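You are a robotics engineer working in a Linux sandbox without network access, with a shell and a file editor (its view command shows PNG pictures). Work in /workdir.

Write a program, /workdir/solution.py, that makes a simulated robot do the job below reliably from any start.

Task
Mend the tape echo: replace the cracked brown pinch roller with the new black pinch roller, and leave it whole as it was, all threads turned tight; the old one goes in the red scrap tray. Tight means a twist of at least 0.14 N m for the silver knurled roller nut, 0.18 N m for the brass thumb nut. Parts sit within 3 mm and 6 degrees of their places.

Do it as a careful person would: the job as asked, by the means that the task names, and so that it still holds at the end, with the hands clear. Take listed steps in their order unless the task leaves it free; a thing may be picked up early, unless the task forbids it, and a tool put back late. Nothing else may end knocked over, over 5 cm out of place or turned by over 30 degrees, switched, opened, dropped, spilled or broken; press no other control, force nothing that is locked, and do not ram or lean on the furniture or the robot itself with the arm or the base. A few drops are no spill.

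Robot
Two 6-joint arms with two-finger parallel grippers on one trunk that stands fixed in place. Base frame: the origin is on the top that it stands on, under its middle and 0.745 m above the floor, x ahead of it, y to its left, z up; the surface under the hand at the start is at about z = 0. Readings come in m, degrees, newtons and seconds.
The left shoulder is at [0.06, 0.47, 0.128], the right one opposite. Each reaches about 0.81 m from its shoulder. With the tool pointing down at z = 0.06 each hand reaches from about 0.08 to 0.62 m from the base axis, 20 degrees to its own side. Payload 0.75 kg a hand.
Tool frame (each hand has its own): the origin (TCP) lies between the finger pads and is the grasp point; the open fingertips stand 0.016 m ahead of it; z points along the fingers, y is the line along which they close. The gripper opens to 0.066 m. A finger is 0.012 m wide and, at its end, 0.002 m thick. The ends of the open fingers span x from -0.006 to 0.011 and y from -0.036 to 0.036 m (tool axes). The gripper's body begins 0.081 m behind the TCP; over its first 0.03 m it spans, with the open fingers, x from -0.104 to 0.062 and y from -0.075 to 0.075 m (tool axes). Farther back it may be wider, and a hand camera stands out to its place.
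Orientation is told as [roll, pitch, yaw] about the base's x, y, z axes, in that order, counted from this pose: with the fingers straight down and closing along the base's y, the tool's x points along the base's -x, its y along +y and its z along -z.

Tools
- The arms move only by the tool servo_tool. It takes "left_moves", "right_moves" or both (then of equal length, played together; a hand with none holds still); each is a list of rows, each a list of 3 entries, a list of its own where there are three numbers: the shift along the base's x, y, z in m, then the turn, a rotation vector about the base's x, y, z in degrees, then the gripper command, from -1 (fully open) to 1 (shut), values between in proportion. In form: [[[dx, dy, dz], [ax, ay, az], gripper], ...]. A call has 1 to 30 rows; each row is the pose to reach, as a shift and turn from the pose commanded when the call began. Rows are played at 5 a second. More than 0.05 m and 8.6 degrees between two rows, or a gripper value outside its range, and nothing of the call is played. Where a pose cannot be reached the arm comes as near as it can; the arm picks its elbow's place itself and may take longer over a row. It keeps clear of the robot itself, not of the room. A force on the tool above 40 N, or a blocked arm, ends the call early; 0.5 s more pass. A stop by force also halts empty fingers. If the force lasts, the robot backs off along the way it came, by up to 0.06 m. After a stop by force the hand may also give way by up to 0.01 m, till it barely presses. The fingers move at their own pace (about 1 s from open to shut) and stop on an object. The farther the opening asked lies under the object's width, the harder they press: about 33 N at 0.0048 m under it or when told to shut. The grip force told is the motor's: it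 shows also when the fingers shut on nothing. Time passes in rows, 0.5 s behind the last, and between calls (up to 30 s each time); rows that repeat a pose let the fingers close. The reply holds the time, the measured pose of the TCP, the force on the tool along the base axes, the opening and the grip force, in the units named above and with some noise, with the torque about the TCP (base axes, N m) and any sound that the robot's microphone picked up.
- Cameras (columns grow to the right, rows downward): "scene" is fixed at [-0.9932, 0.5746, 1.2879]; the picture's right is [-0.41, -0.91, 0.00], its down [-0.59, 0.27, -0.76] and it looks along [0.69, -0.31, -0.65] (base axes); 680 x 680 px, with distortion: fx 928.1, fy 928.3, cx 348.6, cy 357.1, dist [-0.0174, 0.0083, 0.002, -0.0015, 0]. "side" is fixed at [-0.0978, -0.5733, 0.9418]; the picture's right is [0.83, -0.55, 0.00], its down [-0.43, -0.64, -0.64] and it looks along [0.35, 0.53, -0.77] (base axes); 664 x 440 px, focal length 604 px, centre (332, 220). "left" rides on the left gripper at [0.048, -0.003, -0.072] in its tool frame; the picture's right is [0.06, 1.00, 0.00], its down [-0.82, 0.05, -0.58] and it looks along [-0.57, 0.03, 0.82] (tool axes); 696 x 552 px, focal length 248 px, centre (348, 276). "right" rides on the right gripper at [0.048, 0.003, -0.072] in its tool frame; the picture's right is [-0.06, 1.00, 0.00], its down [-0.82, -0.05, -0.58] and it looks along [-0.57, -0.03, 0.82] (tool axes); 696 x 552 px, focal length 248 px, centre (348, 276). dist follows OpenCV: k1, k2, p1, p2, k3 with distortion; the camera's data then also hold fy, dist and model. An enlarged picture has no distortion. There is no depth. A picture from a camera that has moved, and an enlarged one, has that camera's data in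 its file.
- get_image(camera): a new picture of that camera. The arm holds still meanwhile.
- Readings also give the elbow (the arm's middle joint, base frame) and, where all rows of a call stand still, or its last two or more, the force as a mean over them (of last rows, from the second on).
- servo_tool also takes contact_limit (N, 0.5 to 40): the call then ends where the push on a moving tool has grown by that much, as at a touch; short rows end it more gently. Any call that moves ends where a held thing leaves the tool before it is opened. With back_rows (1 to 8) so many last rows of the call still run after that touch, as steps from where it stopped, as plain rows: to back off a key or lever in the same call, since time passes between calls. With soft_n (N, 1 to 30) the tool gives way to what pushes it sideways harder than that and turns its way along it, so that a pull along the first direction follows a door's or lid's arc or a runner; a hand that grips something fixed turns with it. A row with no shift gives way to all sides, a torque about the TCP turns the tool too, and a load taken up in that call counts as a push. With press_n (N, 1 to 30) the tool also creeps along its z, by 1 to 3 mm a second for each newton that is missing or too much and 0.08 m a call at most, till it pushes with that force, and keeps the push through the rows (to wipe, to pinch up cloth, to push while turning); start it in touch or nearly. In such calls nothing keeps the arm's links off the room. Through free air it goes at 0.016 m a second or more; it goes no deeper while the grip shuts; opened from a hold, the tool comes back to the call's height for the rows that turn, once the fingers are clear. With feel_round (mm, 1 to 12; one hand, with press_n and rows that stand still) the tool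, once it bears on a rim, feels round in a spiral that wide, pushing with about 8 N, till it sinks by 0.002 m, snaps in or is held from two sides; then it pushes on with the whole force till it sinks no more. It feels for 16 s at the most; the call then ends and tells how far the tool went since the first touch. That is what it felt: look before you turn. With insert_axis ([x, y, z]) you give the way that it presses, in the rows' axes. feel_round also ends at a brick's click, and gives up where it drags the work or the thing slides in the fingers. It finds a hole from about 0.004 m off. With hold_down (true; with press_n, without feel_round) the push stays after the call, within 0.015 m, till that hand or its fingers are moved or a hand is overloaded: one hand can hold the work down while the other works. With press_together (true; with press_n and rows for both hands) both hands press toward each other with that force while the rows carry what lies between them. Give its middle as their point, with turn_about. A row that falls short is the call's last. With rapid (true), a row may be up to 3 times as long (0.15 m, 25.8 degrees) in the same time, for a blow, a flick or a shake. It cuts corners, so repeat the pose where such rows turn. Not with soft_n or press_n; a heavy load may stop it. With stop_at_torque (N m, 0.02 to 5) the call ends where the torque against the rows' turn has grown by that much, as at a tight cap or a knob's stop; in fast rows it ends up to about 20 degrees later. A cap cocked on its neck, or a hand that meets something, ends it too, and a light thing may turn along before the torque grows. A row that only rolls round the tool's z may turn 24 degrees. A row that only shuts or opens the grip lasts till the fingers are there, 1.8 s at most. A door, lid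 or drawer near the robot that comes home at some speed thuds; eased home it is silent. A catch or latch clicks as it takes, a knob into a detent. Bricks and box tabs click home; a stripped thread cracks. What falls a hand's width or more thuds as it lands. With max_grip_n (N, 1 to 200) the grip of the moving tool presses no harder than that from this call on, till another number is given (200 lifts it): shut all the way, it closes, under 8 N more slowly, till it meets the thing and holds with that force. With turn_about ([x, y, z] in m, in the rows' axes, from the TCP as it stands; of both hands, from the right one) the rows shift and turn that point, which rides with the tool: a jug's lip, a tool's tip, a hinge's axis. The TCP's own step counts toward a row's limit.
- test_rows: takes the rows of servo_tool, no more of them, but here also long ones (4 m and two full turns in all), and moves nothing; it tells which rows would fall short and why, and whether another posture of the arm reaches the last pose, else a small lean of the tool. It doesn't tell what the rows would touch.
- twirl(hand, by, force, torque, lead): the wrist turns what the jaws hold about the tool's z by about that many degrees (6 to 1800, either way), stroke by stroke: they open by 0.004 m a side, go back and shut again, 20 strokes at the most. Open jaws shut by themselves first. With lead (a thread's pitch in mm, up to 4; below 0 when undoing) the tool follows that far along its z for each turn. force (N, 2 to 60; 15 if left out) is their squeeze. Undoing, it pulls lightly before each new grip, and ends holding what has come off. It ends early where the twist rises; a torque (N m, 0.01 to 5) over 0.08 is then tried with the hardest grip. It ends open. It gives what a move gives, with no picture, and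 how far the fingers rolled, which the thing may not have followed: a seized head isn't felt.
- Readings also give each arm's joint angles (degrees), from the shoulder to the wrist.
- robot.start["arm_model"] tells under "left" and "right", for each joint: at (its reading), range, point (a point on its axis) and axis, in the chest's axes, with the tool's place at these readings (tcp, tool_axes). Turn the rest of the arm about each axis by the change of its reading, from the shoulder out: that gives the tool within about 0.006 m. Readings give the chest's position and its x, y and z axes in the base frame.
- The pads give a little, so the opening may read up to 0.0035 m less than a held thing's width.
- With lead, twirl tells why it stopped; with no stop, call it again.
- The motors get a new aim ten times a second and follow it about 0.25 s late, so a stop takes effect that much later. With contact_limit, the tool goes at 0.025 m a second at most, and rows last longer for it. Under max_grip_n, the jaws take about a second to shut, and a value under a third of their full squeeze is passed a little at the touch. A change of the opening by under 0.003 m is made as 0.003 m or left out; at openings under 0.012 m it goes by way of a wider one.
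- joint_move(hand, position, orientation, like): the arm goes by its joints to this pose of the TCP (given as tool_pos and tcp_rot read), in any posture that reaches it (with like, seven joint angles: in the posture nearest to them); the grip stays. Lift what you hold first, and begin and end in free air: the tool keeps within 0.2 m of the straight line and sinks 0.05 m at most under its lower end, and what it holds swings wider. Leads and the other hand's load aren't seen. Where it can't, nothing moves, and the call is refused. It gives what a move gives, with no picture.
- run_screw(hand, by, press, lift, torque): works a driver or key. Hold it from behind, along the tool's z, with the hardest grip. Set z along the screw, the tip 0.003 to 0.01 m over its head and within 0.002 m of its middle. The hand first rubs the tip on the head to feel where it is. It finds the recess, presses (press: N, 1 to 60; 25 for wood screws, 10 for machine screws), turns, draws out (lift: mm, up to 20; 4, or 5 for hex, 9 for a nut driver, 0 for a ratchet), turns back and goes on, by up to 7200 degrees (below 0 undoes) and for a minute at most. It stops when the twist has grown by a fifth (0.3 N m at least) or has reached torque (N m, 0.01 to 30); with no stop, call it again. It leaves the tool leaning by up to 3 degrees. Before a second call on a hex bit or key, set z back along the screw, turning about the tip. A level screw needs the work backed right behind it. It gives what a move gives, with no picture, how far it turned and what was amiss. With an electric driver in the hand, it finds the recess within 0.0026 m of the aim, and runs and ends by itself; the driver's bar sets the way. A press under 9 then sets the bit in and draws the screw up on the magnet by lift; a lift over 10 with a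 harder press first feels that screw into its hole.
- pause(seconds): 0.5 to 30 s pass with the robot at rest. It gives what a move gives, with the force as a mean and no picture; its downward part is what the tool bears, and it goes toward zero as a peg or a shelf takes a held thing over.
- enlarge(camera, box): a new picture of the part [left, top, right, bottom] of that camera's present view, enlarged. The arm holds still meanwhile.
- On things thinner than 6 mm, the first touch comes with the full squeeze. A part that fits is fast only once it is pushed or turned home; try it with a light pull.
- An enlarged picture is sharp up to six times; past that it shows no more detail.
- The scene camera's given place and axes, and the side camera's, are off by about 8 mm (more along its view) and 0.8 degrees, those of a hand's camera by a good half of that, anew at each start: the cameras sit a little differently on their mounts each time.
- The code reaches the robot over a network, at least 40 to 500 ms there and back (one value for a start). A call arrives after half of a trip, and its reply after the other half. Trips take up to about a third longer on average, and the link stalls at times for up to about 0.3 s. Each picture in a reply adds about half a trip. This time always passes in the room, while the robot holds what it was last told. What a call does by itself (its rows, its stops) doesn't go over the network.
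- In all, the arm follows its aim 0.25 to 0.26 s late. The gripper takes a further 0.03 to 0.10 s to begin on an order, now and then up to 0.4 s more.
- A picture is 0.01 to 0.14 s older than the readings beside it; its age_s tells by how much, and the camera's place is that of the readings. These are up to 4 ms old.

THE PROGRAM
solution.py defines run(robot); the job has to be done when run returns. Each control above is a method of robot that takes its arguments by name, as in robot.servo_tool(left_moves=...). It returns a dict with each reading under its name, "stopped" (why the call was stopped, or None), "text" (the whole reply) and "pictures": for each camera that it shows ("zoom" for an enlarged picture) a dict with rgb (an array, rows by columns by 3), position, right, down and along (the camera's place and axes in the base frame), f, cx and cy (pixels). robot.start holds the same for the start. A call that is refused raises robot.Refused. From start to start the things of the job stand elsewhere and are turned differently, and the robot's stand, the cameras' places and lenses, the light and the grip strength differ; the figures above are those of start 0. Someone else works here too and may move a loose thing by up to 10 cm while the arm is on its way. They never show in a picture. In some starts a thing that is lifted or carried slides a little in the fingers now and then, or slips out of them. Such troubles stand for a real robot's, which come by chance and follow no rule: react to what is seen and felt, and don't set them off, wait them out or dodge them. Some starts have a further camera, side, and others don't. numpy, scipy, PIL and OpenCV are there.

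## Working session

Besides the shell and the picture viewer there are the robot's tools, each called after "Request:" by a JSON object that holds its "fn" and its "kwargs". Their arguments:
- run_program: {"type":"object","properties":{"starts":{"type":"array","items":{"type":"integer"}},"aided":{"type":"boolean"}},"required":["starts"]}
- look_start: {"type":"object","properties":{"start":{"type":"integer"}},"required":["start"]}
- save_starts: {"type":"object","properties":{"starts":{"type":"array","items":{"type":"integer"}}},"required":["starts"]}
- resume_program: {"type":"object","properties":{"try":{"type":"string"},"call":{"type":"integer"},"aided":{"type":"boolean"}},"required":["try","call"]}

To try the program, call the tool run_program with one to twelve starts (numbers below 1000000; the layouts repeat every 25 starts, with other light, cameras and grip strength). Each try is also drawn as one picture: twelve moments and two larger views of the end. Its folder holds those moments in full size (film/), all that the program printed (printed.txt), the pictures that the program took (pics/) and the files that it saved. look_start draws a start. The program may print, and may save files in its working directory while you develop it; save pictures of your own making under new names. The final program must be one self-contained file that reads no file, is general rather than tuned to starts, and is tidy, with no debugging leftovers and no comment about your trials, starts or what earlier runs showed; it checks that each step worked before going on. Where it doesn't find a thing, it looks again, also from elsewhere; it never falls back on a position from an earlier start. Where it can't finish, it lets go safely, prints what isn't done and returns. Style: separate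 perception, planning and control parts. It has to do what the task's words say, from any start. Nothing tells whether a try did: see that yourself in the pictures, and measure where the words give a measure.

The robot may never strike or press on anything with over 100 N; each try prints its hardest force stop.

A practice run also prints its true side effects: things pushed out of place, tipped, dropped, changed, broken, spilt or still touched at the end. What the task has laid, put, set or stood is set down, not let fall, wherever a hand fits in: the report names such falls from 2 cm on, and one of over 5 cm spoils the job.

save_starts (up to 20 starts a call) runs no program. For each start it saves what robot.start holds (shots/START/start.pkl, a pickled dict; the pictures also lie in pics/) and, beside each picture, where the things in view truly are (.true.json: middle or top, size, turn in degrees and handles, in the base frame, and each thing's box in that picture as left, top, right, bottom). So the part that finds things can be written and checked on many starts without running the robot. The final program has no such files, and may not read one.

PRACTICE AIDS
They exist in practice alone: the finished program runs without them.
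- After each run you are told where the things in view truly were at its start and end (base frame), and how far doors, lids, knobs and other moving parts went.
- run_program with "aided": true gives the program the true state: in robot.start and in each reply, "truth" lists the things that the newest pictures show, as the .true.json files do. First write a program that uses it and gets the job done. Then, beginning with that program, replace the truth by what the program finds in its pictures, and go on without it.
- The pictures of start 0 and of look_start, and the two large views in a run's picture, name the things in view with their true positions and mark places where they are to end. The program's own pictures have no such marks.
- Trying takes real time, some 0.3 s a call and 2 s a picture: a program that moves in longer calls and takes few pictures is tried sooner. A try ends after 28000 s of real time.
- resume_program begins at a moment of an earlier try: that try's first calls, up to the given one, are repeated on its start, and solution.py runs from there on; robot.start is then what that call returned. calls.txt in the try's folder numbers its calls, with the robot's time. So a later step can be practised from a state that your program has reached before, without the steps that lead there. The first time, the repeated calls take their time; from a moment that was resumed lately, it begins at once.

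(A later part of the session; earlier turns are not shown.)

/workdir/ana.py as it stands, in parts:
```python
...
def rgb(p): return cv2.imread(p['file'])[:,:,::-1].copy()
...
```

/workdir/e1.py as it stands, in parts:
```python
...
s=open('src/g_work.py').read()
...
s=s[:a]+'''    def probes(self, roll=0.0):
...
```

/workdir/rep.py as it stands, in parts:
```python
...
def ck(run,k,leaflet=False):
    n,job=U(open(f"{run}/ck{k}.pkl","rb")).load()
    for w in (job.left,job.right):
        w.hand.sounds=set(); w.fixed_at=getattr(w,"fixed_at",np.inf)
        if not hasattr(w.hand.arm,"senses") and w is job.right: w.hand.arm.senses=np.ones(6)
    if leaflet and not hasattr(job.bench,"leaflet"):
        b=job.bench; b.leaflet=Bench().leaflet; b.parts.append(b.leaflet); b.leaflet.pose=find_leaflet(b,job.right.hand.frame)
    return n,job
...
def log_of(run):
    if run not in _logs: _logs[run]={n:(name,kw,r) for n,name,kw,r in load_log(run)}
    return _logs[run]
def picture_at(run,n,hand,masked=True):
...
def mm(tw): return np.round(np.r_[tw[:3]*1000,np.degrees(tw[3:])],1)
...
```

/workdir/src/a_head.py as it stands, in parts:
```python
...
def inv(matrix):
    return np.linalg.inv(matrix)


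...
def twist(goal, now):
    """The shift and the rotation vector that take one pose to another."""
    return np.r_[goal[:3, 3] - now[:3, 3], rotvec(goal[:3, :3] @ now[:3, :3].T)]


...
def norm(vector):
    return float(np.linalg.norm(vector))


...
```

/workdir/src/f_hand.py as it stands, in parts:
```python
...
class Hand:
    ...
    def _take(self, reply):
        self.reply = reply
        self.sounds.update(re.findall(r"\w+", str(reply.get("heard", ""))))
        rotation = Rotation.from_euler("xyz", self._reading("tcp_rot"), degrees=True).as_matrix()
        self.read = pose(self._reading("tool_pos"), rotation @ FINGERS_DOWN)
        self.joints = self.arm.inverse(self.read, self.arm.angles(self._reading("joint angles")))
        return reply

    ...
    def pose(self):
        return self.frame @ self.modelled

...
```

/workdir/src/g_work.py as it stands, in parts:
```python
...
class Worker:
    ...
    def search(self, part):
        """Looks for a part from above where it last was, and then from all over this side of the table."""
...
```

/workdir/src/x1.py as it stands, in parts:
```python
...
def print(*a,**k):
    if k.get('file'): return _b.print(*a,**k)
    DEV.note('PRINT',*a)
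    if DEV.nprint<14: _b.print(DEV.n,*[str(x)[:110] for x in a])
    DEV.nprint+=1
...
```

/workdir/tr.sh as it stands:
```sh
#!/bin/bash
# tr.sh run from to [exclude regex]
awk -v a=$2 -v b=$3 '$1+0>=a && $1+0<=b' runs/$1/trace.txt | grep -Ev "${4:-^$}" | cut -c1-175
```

```bash
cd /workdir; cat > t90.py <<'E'
import re,glob,sys
for f in sorted(glob.glob('runs/%s_*/trace.txt'%sys.argv[1])):
    ls=open(f).read().split('\n'); out=[]
    for i,l in enumerate(ls):
        if '>tighten' in l:
            j=i+1; m=[]
            while re.search(r' (roll|grip) ',ls[j]) and 'g0' not in ls[j]:
                m.append(float(re.search(r'Mz(\S+)',ls[j]).group(1))); j+=1
            out.append('%d:'%len(m)+','.join('%.2f'%v for v in m[-3:]))
    pr=[re.search(r'press_till (\w+) (\d+).*F\[\S+ \S+ (\S+)\]',l).groups()[:2] for l in ls if 'press_till' in l]
    print(f.split('/')[1][9:],' | '.join(out),pr,'probes',sum('line_up' in l for l in ls))
E
python3 t90.py 035; ./tr.sh 035_start85 565 612 "fit_in|see_load" | head -70
```

```text
76 9:0.18,0.23,0.27 | 7:0.24,0.29,0.31 | 6:0.24,0.25,0.30 [('True', '4')] probes 17
77 9:0.20,0.23,0.27 | 5:0.27,0.26,0.30 | 5:0.24,0.31,0.30 [('True', '9')] probes 15
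78 12:0.25,0.26,0.24 | 8:0.25,0.27,0.29 | 8:0.22,0.27,0.37 [('True', '11')] probes 18
79 7:0.23,0.20,0.26 | 6:0.25,0.27,0.36 | 6:0.23,0.33,0.28 [('True', '5')] probes 19
80 9:0.22,0.25,0.27 | 6:0.25,0.27,0.33 | 5:0.25,0.30,0.30 [('True', '5')] probes 15
84 7:0.23,0.22,0.26 | 7:0.31,0.26,0.34 | 6:0.25,0.28,0.30 [('True', '3')] probes 16
85 5:0.23,0.22,0.24 | 5:0.22,0.27,0.32 | 6:0.31,0.29,0.31 [('False', '12'), ('True', '4')] probes 16
87 5:0.25,0.24,0.25 | 5:0.22,0.23,0.36 | 5:0.22,0.27,0.34 [('True', '12')] probes 16
88 6:0.21,0.25,0.27 | 5:0.22,0.32,0.27 | 7:0.23,0.33,0.28 [('True', '4')] probes 15
89 9:0.23,0.26,0.23 | 7:0.28,0.29,0.35 | 5:0.24,0.25,0.31 [('True', '7')] probes 16
91 6:0.21,0.23,0.25 | 8:0.25,0.28,0.32 | 7:0.21,0.29,0.32 [('True', '7')] probes 17
93 12:0.21,0.25,0.24 | 10:0.26,0.29,0.33 | 7:0.23,0.28,0.30 [('True', '5')] probes 15
565 1086s   nudge [-0.1 -0.4 0.7 -0.0 0.2 -0.1] r (-0.2 0.1 121.8 y90 l0.4) F[1, 1, -2] Mz0.00 w46.7 g32
566 1088s   nudge [0.6 0.1 0.0 -0.0 -0.0 0.0] r (-0.8 -0.4 122.4 y90 l0.4) F[-1, -1, -2] Mz0.00 w46.7 g33
566 1088s   settle 5 [0.6 0.1 0.0 -0.0 -0.0 0.0]
568 1090s   nudge [-0.8 -0.7 -0.6 -0.1 0.3 0.0] r (0.4 0.3 122.9 y90 l0.2) F[2, 3, 0] Mz-0.05 w46.7 g33
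569 1091s   nudge [-0.0 0.5 -0.4 0.1 0.1 -0.1] r (-0.2 -0.7 122.7 y90 l0.4) F[2, 1, 1] Mz-0.01 w46.7 g33
570 1093s   nudge [-0.0 -0.0 -0.5 0.0 0.1 -0.2] r (-0.2 -0.3 122.8 y90 l0.3) F[-1, 0, 0] Mz0.00 w46.7 g33
570 1093s   settle 3 [-0.0 -0.0 -0.5 0.0 0.1 -0.2]
571 1093s   line_up 13 load (-0.1 0.2 80.0 y0 l0.2)
572 1095s   nudge [-1.2 -1.6 0.8 0.0 -0.1 0.0] r (1.0 1.5 118.9 y90 l0.4) F[1, 1, 0] Mz0.08 w46.7 g33
573 1096s   nudge [-0.6 -0.7 -2.8 0.3 -0.3 0.1] r (0.4 0.8 118.7 y90 l0.8) F[-1, -2, -1] Mz0.02 w46.7 g33
574 1098s   nudge [-0.7 -1.5 -3.2 0.5 -0.4 0.0] r (0.6 1.8 116.9 y90 l1.0) F[-1, 2, 2] Mz-0.02 w46.7 g32
575 1100s   nudge [-0.4 -1.4 -2.7 0.8 -0.4 -0.2] r (0.3 1.9 116.5 y90 l1.2) F[1, 0, 7] Mz0.05 w46.7 g33
576 1101s   nudge [-0.2 -1.2 -4.2 0.9 -0.4 -0.1] r (0.2 1.8 115.9 y90 l1.3) F[0, 1, 9] Mz0.02 w46.7 g33
576 1101s   advance 5 of 8.0 left 1.2 r (0.2 1.8 115.9 y90 l1.3) F[0, 1, 9] Mz0.02 w46.7 g33
576 1101s   lower_to 72.0: load (0.1 1.4 73.2 y0 l1.0)
577 1103s   nudge [-0.1 -0.0 -2.9 0.0 -0.0 0.1] r (0.3 1.8 115.8 y90 l1.3) F[-1, 1, 9] Mz-0.04 w46.7 g33
578 1104s   nudge [-0.2 -0.2 -4.9 -0.1 0.0 0.0] r (0.3 1.9 115.8 y90 l1.2) F[-4, -2, 6] Mz0.06 w46.7 g33
578 1104s   advance 2 of 2.0 left 1.9 r (0.3 1.9 115.8 y90 l1.2) F[-4, -2, 6] Mz0.06 w46.7 g33
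578 1104s   lower_to 71.2: load (0.3 1.6 73.1 y0 l0.9)
590 1118s  press_till False 12 r (0.7 2.0 115.8 y90 l0.8) F[-3, -2, 4] Mz0.05 w46.7 g34
591 1120s  nudge [-0.7 0.8 0.2 -0.3 0.3 0.2] r (1.1 1.0 119.6 y90 l0.4) F[2, 1, 0] Mz0.05 w46.7 g32
591 1120s  comes_away True r (1.1 1.0 119.6 y90 l0.4) F[2, 1, 0] Mz0.05 w46.7 g32
591 1120s  PRINT Setback: the head cover did not snap home
592 1121s  >slip_on 
595 1126s   travel 3 (-0.2 -0.4 130.2 y90 l0.4) miss 0.4
598 1130s   nudge [0.3 0.3 0.0 0.1 -0.4 0.0] r (-0.2 -1.2 122.0 y90 l3.3) F[0, -1, 0] Mz0.00 w46.7 g34
599 1131s   nudge [0.8 -0.0 -0.4 -0.0 -0.3 0.0] r (-0.7 -1.0 122.4 y90 l3.4) F[0, -1, -1] Mz-0.03 w46.7 g33
600 1133s   nudge [-1.0 -1.2 -0.5 -0.2 0.1 -0.1] r (0.7 0.1 122.6 y90 l3.6) F[0, 0, -1] Mz0.01 w46.7 g33
601 1134s   nudge [0.4 0.8 -0.6 0.2 -0.3 -0.2] r (-0.4 -1.6 122.7 y90 l3.2) F[-2, -2, -2] Mz0.03 w46.7 g33
601 1134s   settle 5 [0.4 0.8 -0.6 0.2 -0.3 -0.2]
603 1137s   nudge [-1.0 -1.1 1.4 0.3 -0.1 0.1] r (0.9 0.3 120.5 y90 l2.9) F[4, 2, 0] Mz-0.01 w46.7 g33
604 1138s   nudge [1.4 -0.0 1.2 0.4 -0.6 0.2] r (-1.1 -0.7 120.8 y90 l3.0) F[1, 1, -1] Mz-0.01 w46.7 g33
605 1140s   nudge [0.1 -1.2 -1.6 -0.1 -0.1 0.0] r (-0.1 0.2 123.6 y90 l3.3) F[1, 1, 0] Mz0.00 w46.7 g33
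606 1141s   nudge [0.4 -0.3 -1.1 0.1 -0.1 0.0] r (-0.5 -0.6 123.0 y90 l3.1) F[0, 2, 0] Mz0.00 w46.7 g33
607 1143s   nudge [0.6 1.2 0.6 0.6 -0.4 -0.0] r (-0.4 -1.8 121.3 y90 l2.7) F[-1, -1, -2] Mz0.00 w46.7 g32
607 1143s   settle 5 [0.6 1.2 0.6 0.6 -0.4 -0.0]
609 1145s   nudge [-0.2 0.4 0.2 0.2 -0.7 0.1] r (0.5 -1.2 121.7 y90 l3.3) F[2, 2, 1] Mz0.02 w46.7 g33
610 1146s   nudge [-0.3 0.3 0.2 0.2 -0.7 0.1] r (0.6 -1.1 121.7 y90 l3.3) F[1, 1, 0] Mz0.00 w46.7 g33
611 1148s   nudge [-0.2 0.4 0.3 0.2 -0.7 0.1] r (0.5 -1.2 121.6 y90 l3.3) F[2, 1, 0] Mz0.04 w46.7 g33
612 1150s   nudge [0.2 -0.3 0.0 -0.0 -0.8 0.2] r (0.2 -0.7 121.8 y90 l3.5) F[2, 2, 0] Mz0.01 w46.7 g33
```

```bash
cd /workdir && ./tr.sh 035_start93 556 640 "nudge" | head -100
```

```text
556 1192s   settle 1 [0.1 -0.4 1.3 -0.2 -0.6 0.0]
559 1199s   advance 3 of 23.8 left -0.9 r (175.4 2.3 75.2 y1 l20.7) F[-5, -5, -2] Mz0.00 w65.8 g0
562 1204s   settle 3 [0.0 -0.4 0.0 -0.3 -0.4 0.1]
563 1206s  grip r (176.4 3.9 76.1 y1 l20.2) F[-4, -6, 0] Mz-0.03 w55.4 g33
563 1206s  >slip_on 
564 1209s   <servo_tool> STOP stopped in row 10 (right hand): the held thing left the tool; the commanded pose is now the measured one 
564 1209s  PRINT Setback: the lid slipped out of the fingers
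565 1211s  grip r (175.1 3.7 181.3 y1 l13.8) F[-6, -7, -4] Mz0.00 w13.9 g0
566 1213s  >search lid
568 1217s   travel 2 (183.6 7.3 224.0 y26 l0.9) miss 0.5
569 1217s   fit_in lid [3.0 -0.1 -2.8 0.0 -0.4 2.8] m118 s0.98 d0.4
569 1217s   _note lid (206.3 -5.9 1.2 y-17 l0.0)
569 1217s  >reach_for lid
570 1221s   travel 1 (228.0 -12.6 121.7 y-17 l15.8) miss 1.3
571 1221s   fit_in lid [-0.8 -1.3 2.0 0.1 -0.6 -0.2] m128 s0.99 d0.2
571 1221s   _note lid (205.2 -6.9 3.2 y-17 l0.0)
576 1232s   settle 5 [2.9 2.8 1.7 0.5 -1.1 0.1]
577 1232s   fit_in lid [4.1 -8.2 -0.9 0.5 -0.2 -1.1] m111 s1.00 d0.2
577 1232s   _note lid (206.6 -15.9 2.3 y-19 l0.0)
582 1242s   settle 5 [2.3 2.2 -2.4 0.3 -0.5 0.2]
585 1248s   advance 3 of 26.9 left 20.0 r (213.9 -21.4 95.4 y-18 l20.1) F[-8, -8, 1] Mz-0.02 w65.8 g0
585 1248s  PRINT Setback: the fingers met something at the lid
586 1250s  >reach_for lid
588 1254s   travel 2 (228.1 -23.1 122.7 y-18 l15.8) miss 4.1
589 1254s   fit_in lid [-4.5 5.4 0.8 0.1 -0.5 0.7] m129 s0.99 d0.2
589 1254s   _note lid (204.1 -9.3 3.0 y-18 l0.0)
594 1264s   settle 5 [-0.9 -0.6 -8.0 0.0 0.6 -0.3]
595 1264s   fit_in lid [4.2 -7.5 0.7 0.5 -0.4 -0.9] m118 s1.00 d0.2
595 1264s   _note lid (205.8 -17.7 3.7 y-19 l0.0)
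600 1274s   settle 5 [0.1 2.4 -2.0 0.7 0.1 0.1]
603 1280s   advance 3 of 27.2 left 18.2 r (214.6 -23.1 94.7 y-19 l19.1) F[-4, -3, 2] Mz-0.04 w66.0 g0
603 1280s  PRINT Setback: the fingers met something at the lid
604 1283s  >reach_for lid
606 1286s   travel 2 (227.2 -25.0 124.2 y-19 l15.8) miss 1.7
607 1286s   fit_in lid [-4.8 7.3 -0.8 0.1 -0.5 1.1] m130 s1.00 d0.2
607 1286s   _note lid (203.6 -9.2 2.8 y-18 l0.0)
612 1296s   settle 5 [-1.3 -1.8 -3.7 -0.3 0.9 -0.1]
613 1296s   fit_in lid [1.7 -2.9 0.6 0.2 -0.5 -0.3] m121 s1.00 d0.2
613 1296s   _note lid (204.3 -12.5 3.5 y-18 l0.0)
616 1302s   settle 3 [-0.1 0.2 -1.9 0.1 0.2 0.3]
619 1309s   advance 3 of 26.8 left -1.2 r (211.2 -13.4 75.3 y-18 l19.8) F[8, 7, 1] Mz0.05 w66.0 g0
621 1313s   settle 2 [0.4 -0.1 0.8 0.4 -0.3 0.1]
622 1314s  grip r (208.8 -14.0 76.2 y-18 l20.3) F[7, 7, 4] Mz0.08 w55.4 g32
622 1314s  >slip_on 
624 1323s   travel 2 (4.7 -0.0 170.8 y-0 l20.3) miss 2.8
625 1323s   fit_in lid [-2.3 -0.0 -0.2 0.0 -0.5 0.0] m107 s0.96 d0.2
625 1323s   fit_in lid [-2.2 0.1 -0.3 -0.0 -0.3 0.1] m104 s0.94 d0.2
625 1323s   fit_in lid [-2.2 0.1 -0.3 -0.0 -0.3 0.1] m104 s0.94 d0.2
625 1323s   see_load held (-19.1 0.6 70.9 y-0 l20.6)
625 1323s   fit_in deck [0.9 -0.5 0.6 -0.2 -0.2 0.2] m77 s1.00 d2.1
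630 1333s   settle 5 [-0.5 -0.5 -0.3 0.0 0.0 -0.1]
631 1333s   fit_in lid [0.0 -0.0 0.0 0.0 0.0 0.0] m102 s0.92 d0.2
631 1333s   see_load held (-19.1 0.6 70.9 y-0 l20.6)
631 1333s   fit_in deck [-0.2 0.6 0.1 0.1 -0.0 -0.0] m77 s1.00 d1.2
636 1343s   settle 5 [-0.2 -0.1 0.4 0.1 -0.1 -0.2]
637 1343s   fit_in lid [0.0 -0.0 0.0 0.0 -0.0 -0.0] m105 s0.95 d0.2
637 1343s   see_load held (-19.1 0.6 70.9 y-0 l20.6)
637 1343s   fit_in deck [-0.3 -0.1 -0.0 -0.0 -0.0 0.0] m77 s1.00 d1.2
```

```bash
cd /workdir && cat > t91.py <<'E'
from rep import *
run='runs/035_start93'
n,job=ck(run,14)
h=job.right.hand
print(np.degrees(h.offsets).round(1))
L=log_of(run)
for k in list(range(568,623)):
    if k not in L: continue
    name,kw,r=L[k]
    if 'right_tool_pos' not in r or name=='get_image': print(k,name); continue
    h._take(r)
    print(k,len(kw.get('right_moves',[])),np.round(h.position*1000,1),np.round(h.force,0),r['right_joint angles'],np.degrees(h.joints).round(1),'OOR' if 'out of reach' in r['text'] else '')
E
python3 t91.py | cut -c1-170
```

```text
[-0.2 -0.4 -0.3  3.9 -1.3 -1.8]
568 8 [183.8   6.9 223.6] [-3. -2. -1.] [51.9, 34.8, 0.0, 40.3, -4.0, 107.9, 1.1] [ 52.   34.9  40.1  -4.  108.1   1.1] 
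569 get_image
570 11 [227.9 -13.  117.5] [8. 2. 2.] [43.6, 55.2, 0.0, 24.8, 8.9, 113.2, 39.4] [ 43.6  55.   25.1   8.8 113.   39.4] 
571 get_image
572 5 [219.  -10.8 109.4] [-6. -3. -0.] [44.2, 60.9, 0.0, 15.7, 9.3, 120.8, 41.7] [ 44.3  61.1  15.4   9.4 121.   41.7] 
573 4 [219.7 -12.  104. ] [3. 1. 0.] [44.1, 61.3, 0.0, 16.2, 9.2, 120.4, 41.7] [ 44.1  60.9  16.8   9.2 120.1  41.7] 
574 4 [216.8 -11.5  96. ] [-5. -1. -2.] [44.1, 61.0, 0.0, 18.6, 9.6, 119.7, 41.6] [ 44.1  61.   18.6   9.6 119.7  41.7] 
575 4 [218.1 -12.4 103.1] [-5. -1. -1.] [44.2, 60.5, 0.0, 17.9, 8.9, 120.0, 41.7] [ 44.2  61.   17.    9.  120.5  41.8] 
576 4 [216.4 -13.9  99.3] [-5. -1. -2.] [44.1, 60.5, 0.0, 18.8, 9.0, 120.0, 41.6] [ 44.1  60.7  18.5   9.1 120.2  41.7] 
577 get_image
578 4 [218.  -21.1  94.5] [13.  4.  2.] [43.2, 57.7, 0.0, 25.3, 8.7, 116.2, 40.8] [ 43.2  57.6  25.4   8.7 116.1  40.9] 
579 4 [218.4 -21.8  98. ] [-8. -1. -2.] [43.1, 57.6, 0.0, 24.7, 8.8, 116.6, 40.8] [ 43.2  57.5  24.9   8.7 116.5  40.8] 
580 4 [218.6 -19.6  95.6] [10.  3.  1.] [43.2, 57.6, 0.0, 25.2, 9.0, 116.0, 40.9] [ 43.3  57.7  25.    9.  116.1  41. ] 
581 4 [216.5 -21.3  95.1] [11.  4.  2.] [43.3, 57.0, 0.0, 26.6, 8.6, 115.7, 40.7] [ 43.3  56.9  26.7   8.7 115.7  40.8] 
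582 4 [217.8 -22.5 101.6] [-8. -3. -3.] [43.1, 57.1, 0.0, 25.0, 8.7, 116.7, 40.9] [ 43.1  57.1  25.    8.7 116.7  41. ] 
583 5 [214.9 -20.6  95.6] [13.  4.  8.] [43.3, 55.9, 0.0, 28.7, 8.8, 114.7, 40.4] [ 43.3  55.8  28.7   8.8 114.7  40.5] 
584 6 [214.8 -20.7  95.4] [-0.  1.  4.] [43.3, 54.1, 0.0, 31.9, 8.5, 112.4, 39.9] [ 43.3  54.3  31.6   8.5 112.6  39.9] 
585 6 [213.9 -21.4  95.4] [-11.  -4.   1.] [43.3, 53.8, 0.0, 32.5, 8.4, 112.2, 39.8] [ 43.3  53.8  32.5   8.4 112.2  39.8] 
586 7 [227.9 -26.8 139. ] [10.  3.  2.] [42.2, 49.0, 0.0, 32.3, 8.6, 109.4, 38.0] [ 42.2  48.9  32.3   8.6 109.3  38.1] 
587 0 [226.9 -27.4 137.3] [7. 2. 2.] [42.1, 48.9, 0.0, 32.7, 8.6, 109.4, 38.0] [ 42.1  49.   32.5   8.6 109.5  38.1] 
588 4 [224.7 -25.  122. ] [-2. -0. -1.] [42.5, 51.0, 0.0, 31.9, 8.4, 110.3, 38.6] [ 42.5  50.9  32.2   8.4 110.1  38.7] 
589 get_image
590 6 [215.  -14.4 104.7] [3. 2. 1.] [44.0, 57.3, 0.0, 24.1, 8.9, 117.3, 40.9] [ 44.   57.2  24.2   8.9 117.2  40.9] 
591 4 [216.9 -17.1 105. ] [-10.  -3.  -2.] [43.6, 58.0, 0.0, 22.6, 9.0, 118.0, 41.0] [ 43.7  57.9  22.7   8.9 117.9  41.1] 
592 4 [217.3 -15.8 103.3] [-7. -2. -1.] [43.8, 58.7, 0.0, 21.6, 8.9, 118.4, 41.2] [ 43.8  58.6  21.7   8.9 118.3  41.3] 
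593 4 [213.6 -15.   96.1] [-5. -2. -2.] [43.8, 59.1, 0.0, 22.5, 9.3, 118.5, 41.0] [ 43.9  58.9  22.9   9.4 118.4  41. ] 
594 4 [218.6 -13.1 109. ] [-2. -0.  1.] [44.1, 59.1, 0.0, 19.5, 8.8, 119.1, 41.4] [ 44.1  59.4  18.8   8.9 119.4  41.5] 
595 get_image
596 5 [217.9 -21.1  94. ] [13.  5.  3.] [43.2, 57.1, 0.0, 26.5, 8.8, 115.4, 40.6] [ 43.2  57.1  26.6   8.8 115.4  40.6] 
597 4 [220.1 -24.  103.9] [-10.  -2.  -2.] [42.9, 56.9, 0.0, 24.9, 8.6, 116.4, 40.9] [ 42.9  56.9  24.8   8.6 116.4  41. ] 
598 4 [218.  -21.1  87.3] [ 2.  1. -1.] [43.1, 58.7, 0.0, 24.9, 9.1, 116.3, 41.0] [ 43.1  58.5  25.2   9.1 116.1  41. ] 
599 5 [218.1 -20.6  99.9] [10.  3.  1.] [43.3, 56.8, 0.0, 25.8, 8.5, 115.9, 40.9] [ 43.3  56.9  25.6   8.6 116.   40.9] 
600 4 [219.1 -24.5 102.7] [-6. -3. -2.] [43.0, 56.8, 0.0, 25.3, 8.1, 116.3, 40.9] [ 43.1  56.6  25.5   8.1 116.2  40.9] 
601 6 [216.1 -23.   94.9] [6. 2. 1.] [43.3, 54.9, 0.0, 30.6, 7.8, 113.2, 40.3] [ 43.3  54.9  30.4   7.9 113.3  40.4] 
602 6 [214.7 -23.2  94.8] [-8. -3. -2.] [43.3, 52.5, 0.0, 34.8, 7.6, 110.4, 39.9] [ 43.3  52.6  34.7   7.6 110.5  39.9] 
603 6 [214.6 -23.1  94.7] [-5. -1.  1.] [43.3, 52.4, 0.0, 35.2, 7.7, 110.2, 39.9] [ 43.3  52.5  34.9   7.7 110.3  39.9] 
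604 7 [229.7 -29.5 143.6] [8. 2. 1.] [42.1, 54.0, 0.0, 21.8, 8.4, 116.3, 40.1] [ 42.1  54.   21.8   8.4 116.3  40.1] 
605 0 [229.4 -30.6 144.9] [-5. -2. -3.] [42.0, 54.0, 0.0, 21.7, 8.5, 116.6, 40.1] [ 42.   53.9  21.7   8.5 116.6  40.2] 
606 4 [225.8 -24.1 124. ] [-6. -2. -4.] [42.5, 51.0, 0.0, 31.5, 8.5, 110.3, 38.8] [ 42.6  51.   31.5   8.5 110.2  38.8] 
607 get_image
608 6 [216.4 -13.6 102.3] [9. 3. 2.] [44.0, 58.3, 0.0, 22.6, 8.9, 117.7, 40.9] [ 44.1  58.3  22.5   8.9 117.8  40.9] 
609 4 [214.9 -16.   99.3] [-5. -3. -2.] [43.9, 58.2, 0.0, 23.3, 8.7, 117.9, 40.9] [ 43.9  58.2  23.4   8.7 117.9  40.9] 
610 4 [217.1 -13.2  96.2] [ 3.  1. -1.] [44.0, 58.2, 0.0, 23.9, 9.1, 116.6, 40.8] [ 44.   58.3  23.8   9.2 116.6  40.8] 
611 4 [216.9 -14.6 102.3] [-6. -1. -1.] [44.0, 57.3, 0.0, 24.4, 8.7, 116.5, 40.9] [ 44.   57.3  24.4   8.7 116.5  41. ] 
612 4 [218.4 -11.9 104.6] [8. 3. 2.] [44.2, 57.3, 0.0, 23.8, 8.7, 116.2, 40.7] [ 44.2  57.3  23.8   8.7 116.2  40.7] 
613 get_image
614 4 [217.6 -17.4 103.7] [ 1. -1. -1.] [43.6, 56.5, 0.0, 25.7, 8.7, 115.8, 40.6] [ 43.6  56.5  25.6   8.7 115.9  40.6] 
615 4 [218.5 -16.  104.7] [ 1.  0. -0.] [43.7, 56.9, 0.0, 24.6, 8.8, 116.0, 40.9] [ 43.7  56.8  24.8   8.7 116.   40.8] 
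616 4 [217.8 -17.1 102.4] [-2. -1. -0.] [43.6, 57.0, 0.0, 25.0, 8.7, 116.2, 40.9] [ 43.7  56.8  25.3   8.7 115.9  40.9] 
617 6 [215.5 -14.6  92.1] [ 7.  3. -0.] [44.0, 55.0, 0.0, 30.8, 8.4, 112.2, 40.2] [ 44.   55.   30.8   8.5 112.3  40.2] 
618 6 [213.1 -15.2  81.6] [10.  3.  2.] [44.0, 53.5, 0.0, 35.7, 8.1, 108.9, 39.4] [ 44.   53.4  35.8   8.  108.9  39.4] 
619 5 [211.2 -13.4  75.3] [10.  3.  1.] [44.2, 52.9, 0.0, 37.9, 8.1, 107.2, 39.4] [ 44.2  52.9  38.    8.1 107.3  39.4] 
620 4 [208.7 -14.3  75.9] [-3. -1. -1.] [44.2, 53.0, 0.0, 37.9, 8.0, 108.2, 39.5] [ 44.3  53.   37.8   8.  108.2  39.5] 
621 4 [209.3 -14.   76.1] [-2. -1. -1.] [44.2, 53.0, 0.0, 37.9, 8.0, 107.9, 39.5] [ 44.3  52.9  37.9   8.  107.9  39.5] 
622 1 [208.8 -14.   76.2] [10.  3.  4.] [44.2, 52.9, 0.0, 38.1, 8.1, 107.9, 39.5] [ 44.3  52.8  38.1   8.1 107.9  39.5] 
```

```bash
cd /workdir && cat > t92.py <<'E'
from rep import *
import glob
def scan(run,show=()):
    n,job=ck(run,3); L=log_of(run); out=[]
    for k in sorted(L):
        name,kw,r=L[k]
        for h in (job.right.hand,job.left.hand):
            if name=='get_image' and kw['camera']==h.side:
                p=r['pictures'][h.side]
                u,_,v=np.linalg.svd(np.array([p["right"],p["down"],p["along"]]).T)
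                d=mm(twist(pose(p['position'],u@v),h.read@h.told_mount)); out.append((norm(d[:3]),k,d))
                if k in show: print(k,d,[x for x in r if x!='pictures'],p.get('age_s'))
            elif h.side+'_tool_pos' in r: h._take(r)
    return out
o=scan('runs/035_start93',(571,577,589,595,607,613))
for run in sorted(glob.glob('runs/035_*')):
    o=scan(run); v=np.array([x[0] for x in o])
    print(run[5:],np.percentile(v,[50,90,100]).round(1),[(k,round(a,1)) for a,k,d in sorted(o,key=lambda x:-x[0])[:4]])
E
python3 t92.py
```

```text
571 [ 0.2  0.4 -0.1  0.   0.1  0. ] ['stopped', 'text', 'taken'] 0.031
577 [-0.4  0.1  0.8 -0.  -0.1  0. ] ['stopped', 'text', 'taken'] 0.046
589 [ 0.1  0.3  0.2 -0.   0.   0.1] ['stopped', 'text', 'taken'] 0.029
595 [-0.2 -0.4 -0.9 -0.1  0.1  0. ] ['stopped', 'text', 'taken'] 0.048
607 [ 0.2 -0.3  0.3  0.   0.1 -0. ] ['stopped', 'text', 'taken'] 0.032
613 [ 0.  -0.  -0.5 -0.   0.1  0. ] ['stopped', 'text', 'taken'] 0.037
035_start76 [0.9 1.5 2. ] [(138, 2.0), (236, 1.8), (142, 1.8), (255, 1.8)]
035_start77 [0.8 1.2 1.6] [(569, 1.6), (318, 1.5), (497, 1.5), (642, 1.5)]
035_start78 [0.6 1.1 1.5] [(702, 1.5), (719, 1.4), (833, 1.4), (519, 1.4)]
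035_start79 [0.7 1.4 2.1] [(41, 2.1), (825, 1.7), (769, 1.6), (541, 1.6)]
035_start80 [0.7 1.1 1.4] [(661, 1.4), (454, 1.4), (480, 1.3), (62, 1.3)]
035_start84 [0.7 1.2 1.6] [(468, 1.6), (462, 1.5), (644, 1.5), (673, 1.4)]
035_start85 [0.7 1.3 1.9] [(148, 1.9), (139, 1.9), (43, 1.8), (250, 1.6)]
035_start87 [0.8 1.2 1.6] [(893, 1.6), (876, 1.6), (557, 1.5), (102, 1.4)]
035_start88 [0.9 1.6 2.5] [(43, 2.5), (119, 1.8), (250, 1.8), (127, 1.8)]
035_start89 [0.5 0.9 1.4] [(141, 1.4), (255, 1.4), (243, 1.3), (123, 1.2)]
035_start91 [0.5 0.9 1.1] [(835, 1.1), (842, 1.1), (547, 1.1), (526, 1.1)]
035_start93 [0.6 1.  1.9] [(35, 1.9), (681, 1.3), (115, 1.3), (80, 1.2)]
```

```bash
cd /workdir && cat > t93.py <<'E'
from rep import *
import glob
for run in sorted(glob.glob('runs/035_*'))[:5]:
    n,job=ck(run,3); L=log_of(run); h=job.right.hand; out=[]; nxt=[]
    for k in sorted(L):
        name,kw,r=L[k]
        if name=='get_image' and kw['camera']==h.side:
            p=r['pictures'][h.side]
            u,_,v=np.linalg.svd(np.array([p["right"],p["down"],p["along"]]).T)
            T=pose(p['position'],u@v)@inv(h.told_mount); a=h.read
            out.append(mm(twist(T,a)))
            if k+1 in L and len(L[k+1][1].get('right_moves',[]))==1 and not np.any(L[k+1][1]['right_moves'][0][0]):
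                pass
        elif h.side+'_tool_pos' in r: h._take(r)
    out=np.array(out); print(run[5:],len(out),out.mean(0).round(2),out.std(0).round(2))
    print(p['position'],p['right'],r.get('right_tool_pos'),L[k][2].get('right_tcp_rot'))
# consecutive still calls
run='runs/035_start76'; L=log_of(run); d=[]
for k in sorted(L):
    if k-1 in L and len(L[k][1].get('right_moves',[]))==1 and not np.any(L[k][1]['right_moves'][0][0]) and not np.any(L[k][1]['right_moves'][0][1]) and 'right_tool_pos' in L[k-1][2] and L[k][1]['right_moves'][0][2]==L[k-1][1].get('right_moves',[[0,0,9]])[-1][2]:
        d.append(np.array(L[k][2]['right_tool_pos'])-L[k-1][2]['right_tool_pos'])
print(np.array(d)*1e3)
E
python3 t93.py
```

```text
035_start76 142 [ 0.44 -0.22 -0.07 -0.02 -0.   -0.01] [0.77 0.55 0.17 0.07 0.05 0.19]
[ 0.2501 -0.041   0.2626] [ 0.3323  0.9399 -0.0792] [0.2886, -0.4486, 0.302] [0.6, 3.0, -1.7]
035_start77 129 [-0.58  0.19 -0.25 -0.01 -0.03 -0.02] [0.31 0.37 0.16 0.07 0.06 0.23]
[ 0.1297 -0.0596  0.2642] [-0.0826  0.9963  0.0256] [0.3046, -0.4479, 0.3032] [0.9, -1.1, 2.8]
035_start78 144 [-0.31  0.42 -0.22 -0.01  0.02 -0.  ] [0.41 0.29 0.15 0.06 0.08 0.22]
[ 0.2604 -0.0962  0.2578] [ 0.3957  0.9183 -0.0097] [0.3038, -0.4622, 0.3019] [-3.3, -0.9, 1.8]
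035_start79 150 [-0.23  0.59  0.04  0.08  0.06 -0.01] [0.67 0.54 0.17 0.09 0.13 0.16]
[ 0.2092 -0.0874  0.2679] [0.1267 0.9912 0.0374] [0.2997, -0.4401, 0.3027] [2.9, -0.7, 1.7]
035_start80 132 [-0.4  -0.14  0.02  0.01 -0.02  0.  ] [0.38 0.47 0.19 0.05 0.06 0.22]
[ 0.2063 -0.027   0.2589] [ 0.1759  0.9811 -0.0806] [0.2903, -0.4495, 0.3] [0.5, 3.7, 0.6]
[[ 0.   0.   0. ]
 [ 0.   0.   0. ]
 [ 0.   0.   0. ]
 [ 0.  -0.1  0.1]]
```

```bash
cd /workdir && cat > t94.py <<'E'
import re,glob,numpy as np
for f in sorted(glob.glob('runs/035_*/trace.txt')):
    d=[];p=[];prev=None
    for l in open(f):
        m=re.search(r'^(\d+) .*fit_in deck \[(.*)\] m\d+ s(\S+)',l)
        if m and int(m.group(1))>60 and float(m.group(3))>.8: d.append([float(x) for x in m.group(2).split()])
        m=re.search(r'^(\d+) .*_note (lid|new roller|head cover) \((\S+) (\S+) (\S+) ',l)
        if m:
            v=np.array([float(x) for x in m.groups()[2:]])
            if prev and prev[0]==m.group(2) and v[2]<30 and 2.5<np.linalg.norm((v-prev[1])[:2])<15 and int(m.group(1))-prev[2]<12: p.append((int(m.group(1)),m.group(2)[:3],(v-prev[1]).round(0).tolist()))
            prev=(m.group(2),v,int(m.group(1)))
    d=np.array(d); r=np.linalg.norm(d[:,:2],axis=1)
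    print(f.split('/')[1][9:],np.percentile(r,[50,90,100]).round(1),'yaw',np.abs(d[:,5]).max(),p)
E
python3 t94.py; cat > t80.py <<'E'
from rep import *
run='runs/035_start93'
n,job=ck(run,14)
h=job.right.hand
ims=[]
for k in (571,577,589,595):
    pic=picture_at(run,k,h,masked=False)
    ims.append(pic.rgb[:,:,::-1])
cv2.imwrite('v.png',np.vstack([np.hstack(ims[:2]),np.hstack(ims[2:])]))
E
python3 t80.py
```

```text
76 [0.3 1.8 4.4] yaw 0.6 []
77 [0.4 1.4 2.6] yaw 0.2 []
78 [0.4 1.5 4.1] yaw 0.4 []
79 [0.4 1.5 5.3] yaw 0.3 []
80 [0.4 1.7 4. ] yaw 0.5 []
84 [0.3 1.8 2.5] yaw 0.3 []
85 [0.3 1.2 1.5] yaw 0.3 []
87 [0.4 1.8 3.1] yaw 0.3 []
88 [0.4 1.4 2. ] yaw 0.3 []
89 [0.4 1.  1.8] yaw 0.4 []
91 [0.5 1.3 4.7] yaw 0.4 []
93 [0.4 1.1 2.2] yaw 0.4 [(577, 'lid', [1.0, -9.0, -1.0]), (595, 'lid', [2.0, -8.0, 1.0]), (613, 'lid', [1.0, -3.0, 1.0])]
```

View /workdir/v.png

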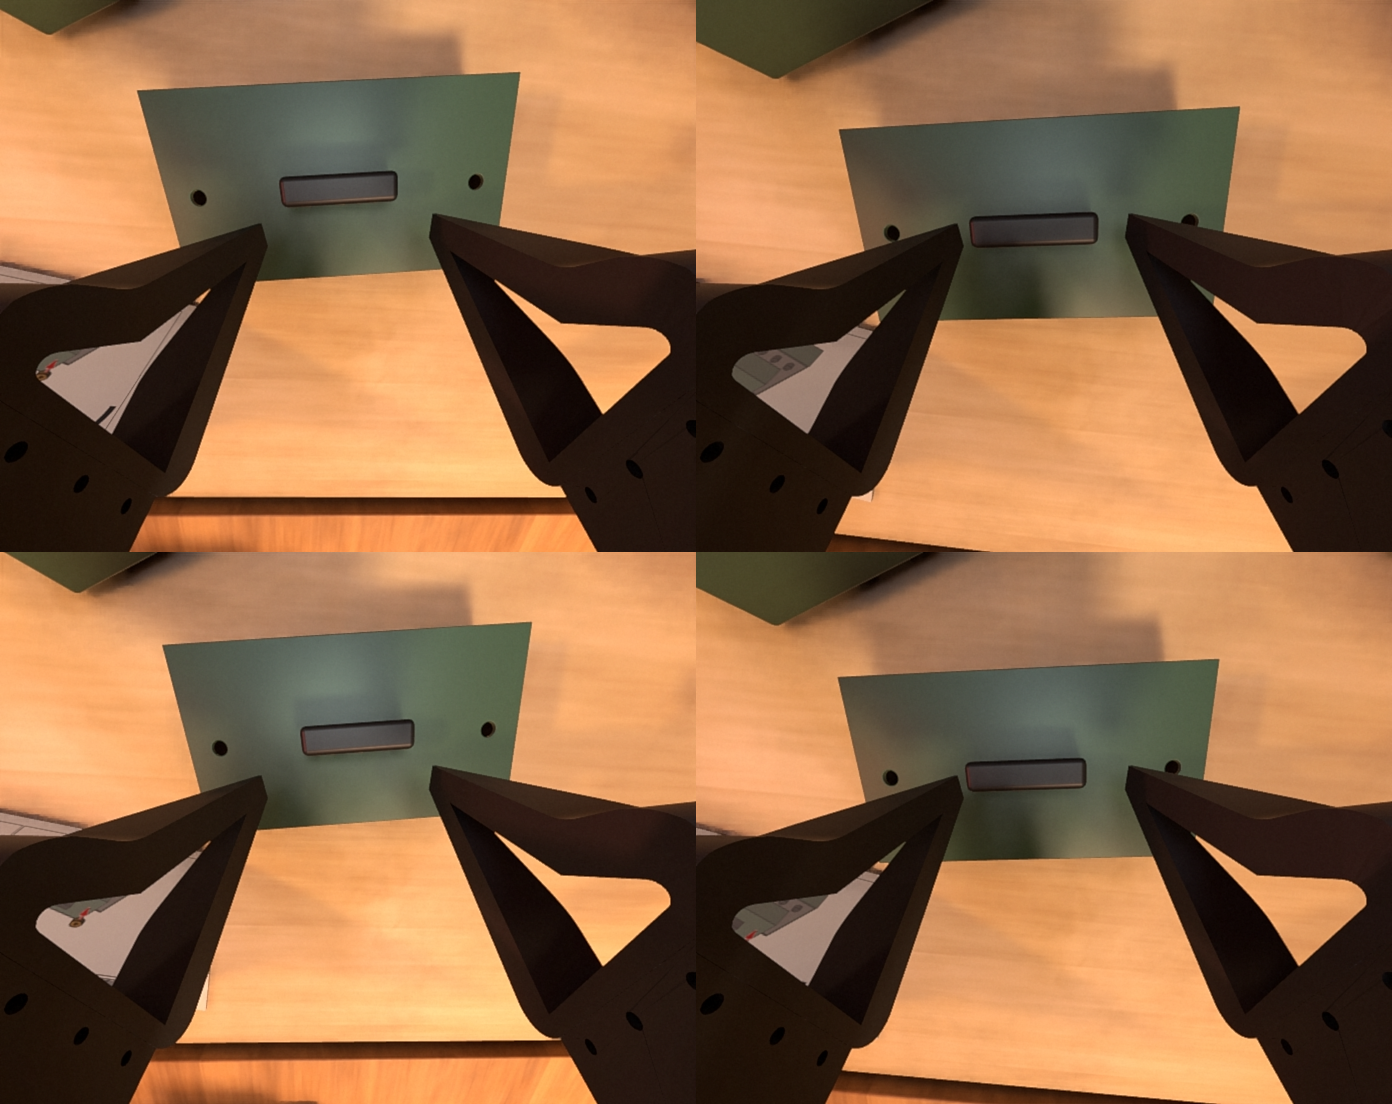

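```bash
cd /workdir && cat build.sh && wc -l src/*.py && diff -rq src old/src_035; ls | head -80
```

```text
#!/bin/bash
cd /workdir/src; cat a_head.py b_edges.py c_models.py d_find.py e_plan.py f_hand.py g_work.py h_job.py "$@" > ../solution.py
    97 src/a_head.py
   179 src/b_edges.py
   353 src/c_models.py
   184 src/d_find.py
    92 src/dev.py
   186 src/e_plan.py
   406 src/f_hand.py
   485 src/g_work.py
   174 src/h_job.py
     3 src/res.py
    23 src/x1.py
    15 src/x2.py
  2197 total
a1.txt
ana.py
build.sh
calib.pkl
devlog.py
discs.pkl
e1.py
e2.py
e3.py
e35.py
e36.py
ed.py
exp_base.py
fit0.py
m.png
meas.py
montage.py
o1.txt
o2.txt
off.py
old
old_e_hand.py
pics
rep.py
runs
shots
solution.py
src
start0
surv.py
t1.py
t10.py
t11.py
t2.py
t20.py
t21.py
t22.py
t23.py
t24.py
t25.py
t26.py
t3.py
t30.py
t31.py
t32.py
t33.py
t34.py
t35.py
t36.py
t37.py
t38.py
t39.py
t4.py
t40.py
t41.py
t42.py
t43.py
t44.py
t45.py
t46.py
t47.py
t48.py
t49.py
t5.py
t50.py
t51.py
t52.py
t53.py
t54.py
t55.py
t56.py
t57.py
t58.py
t59.py
t6.py
t60.py
t61.py
t62.py
t63.py
```

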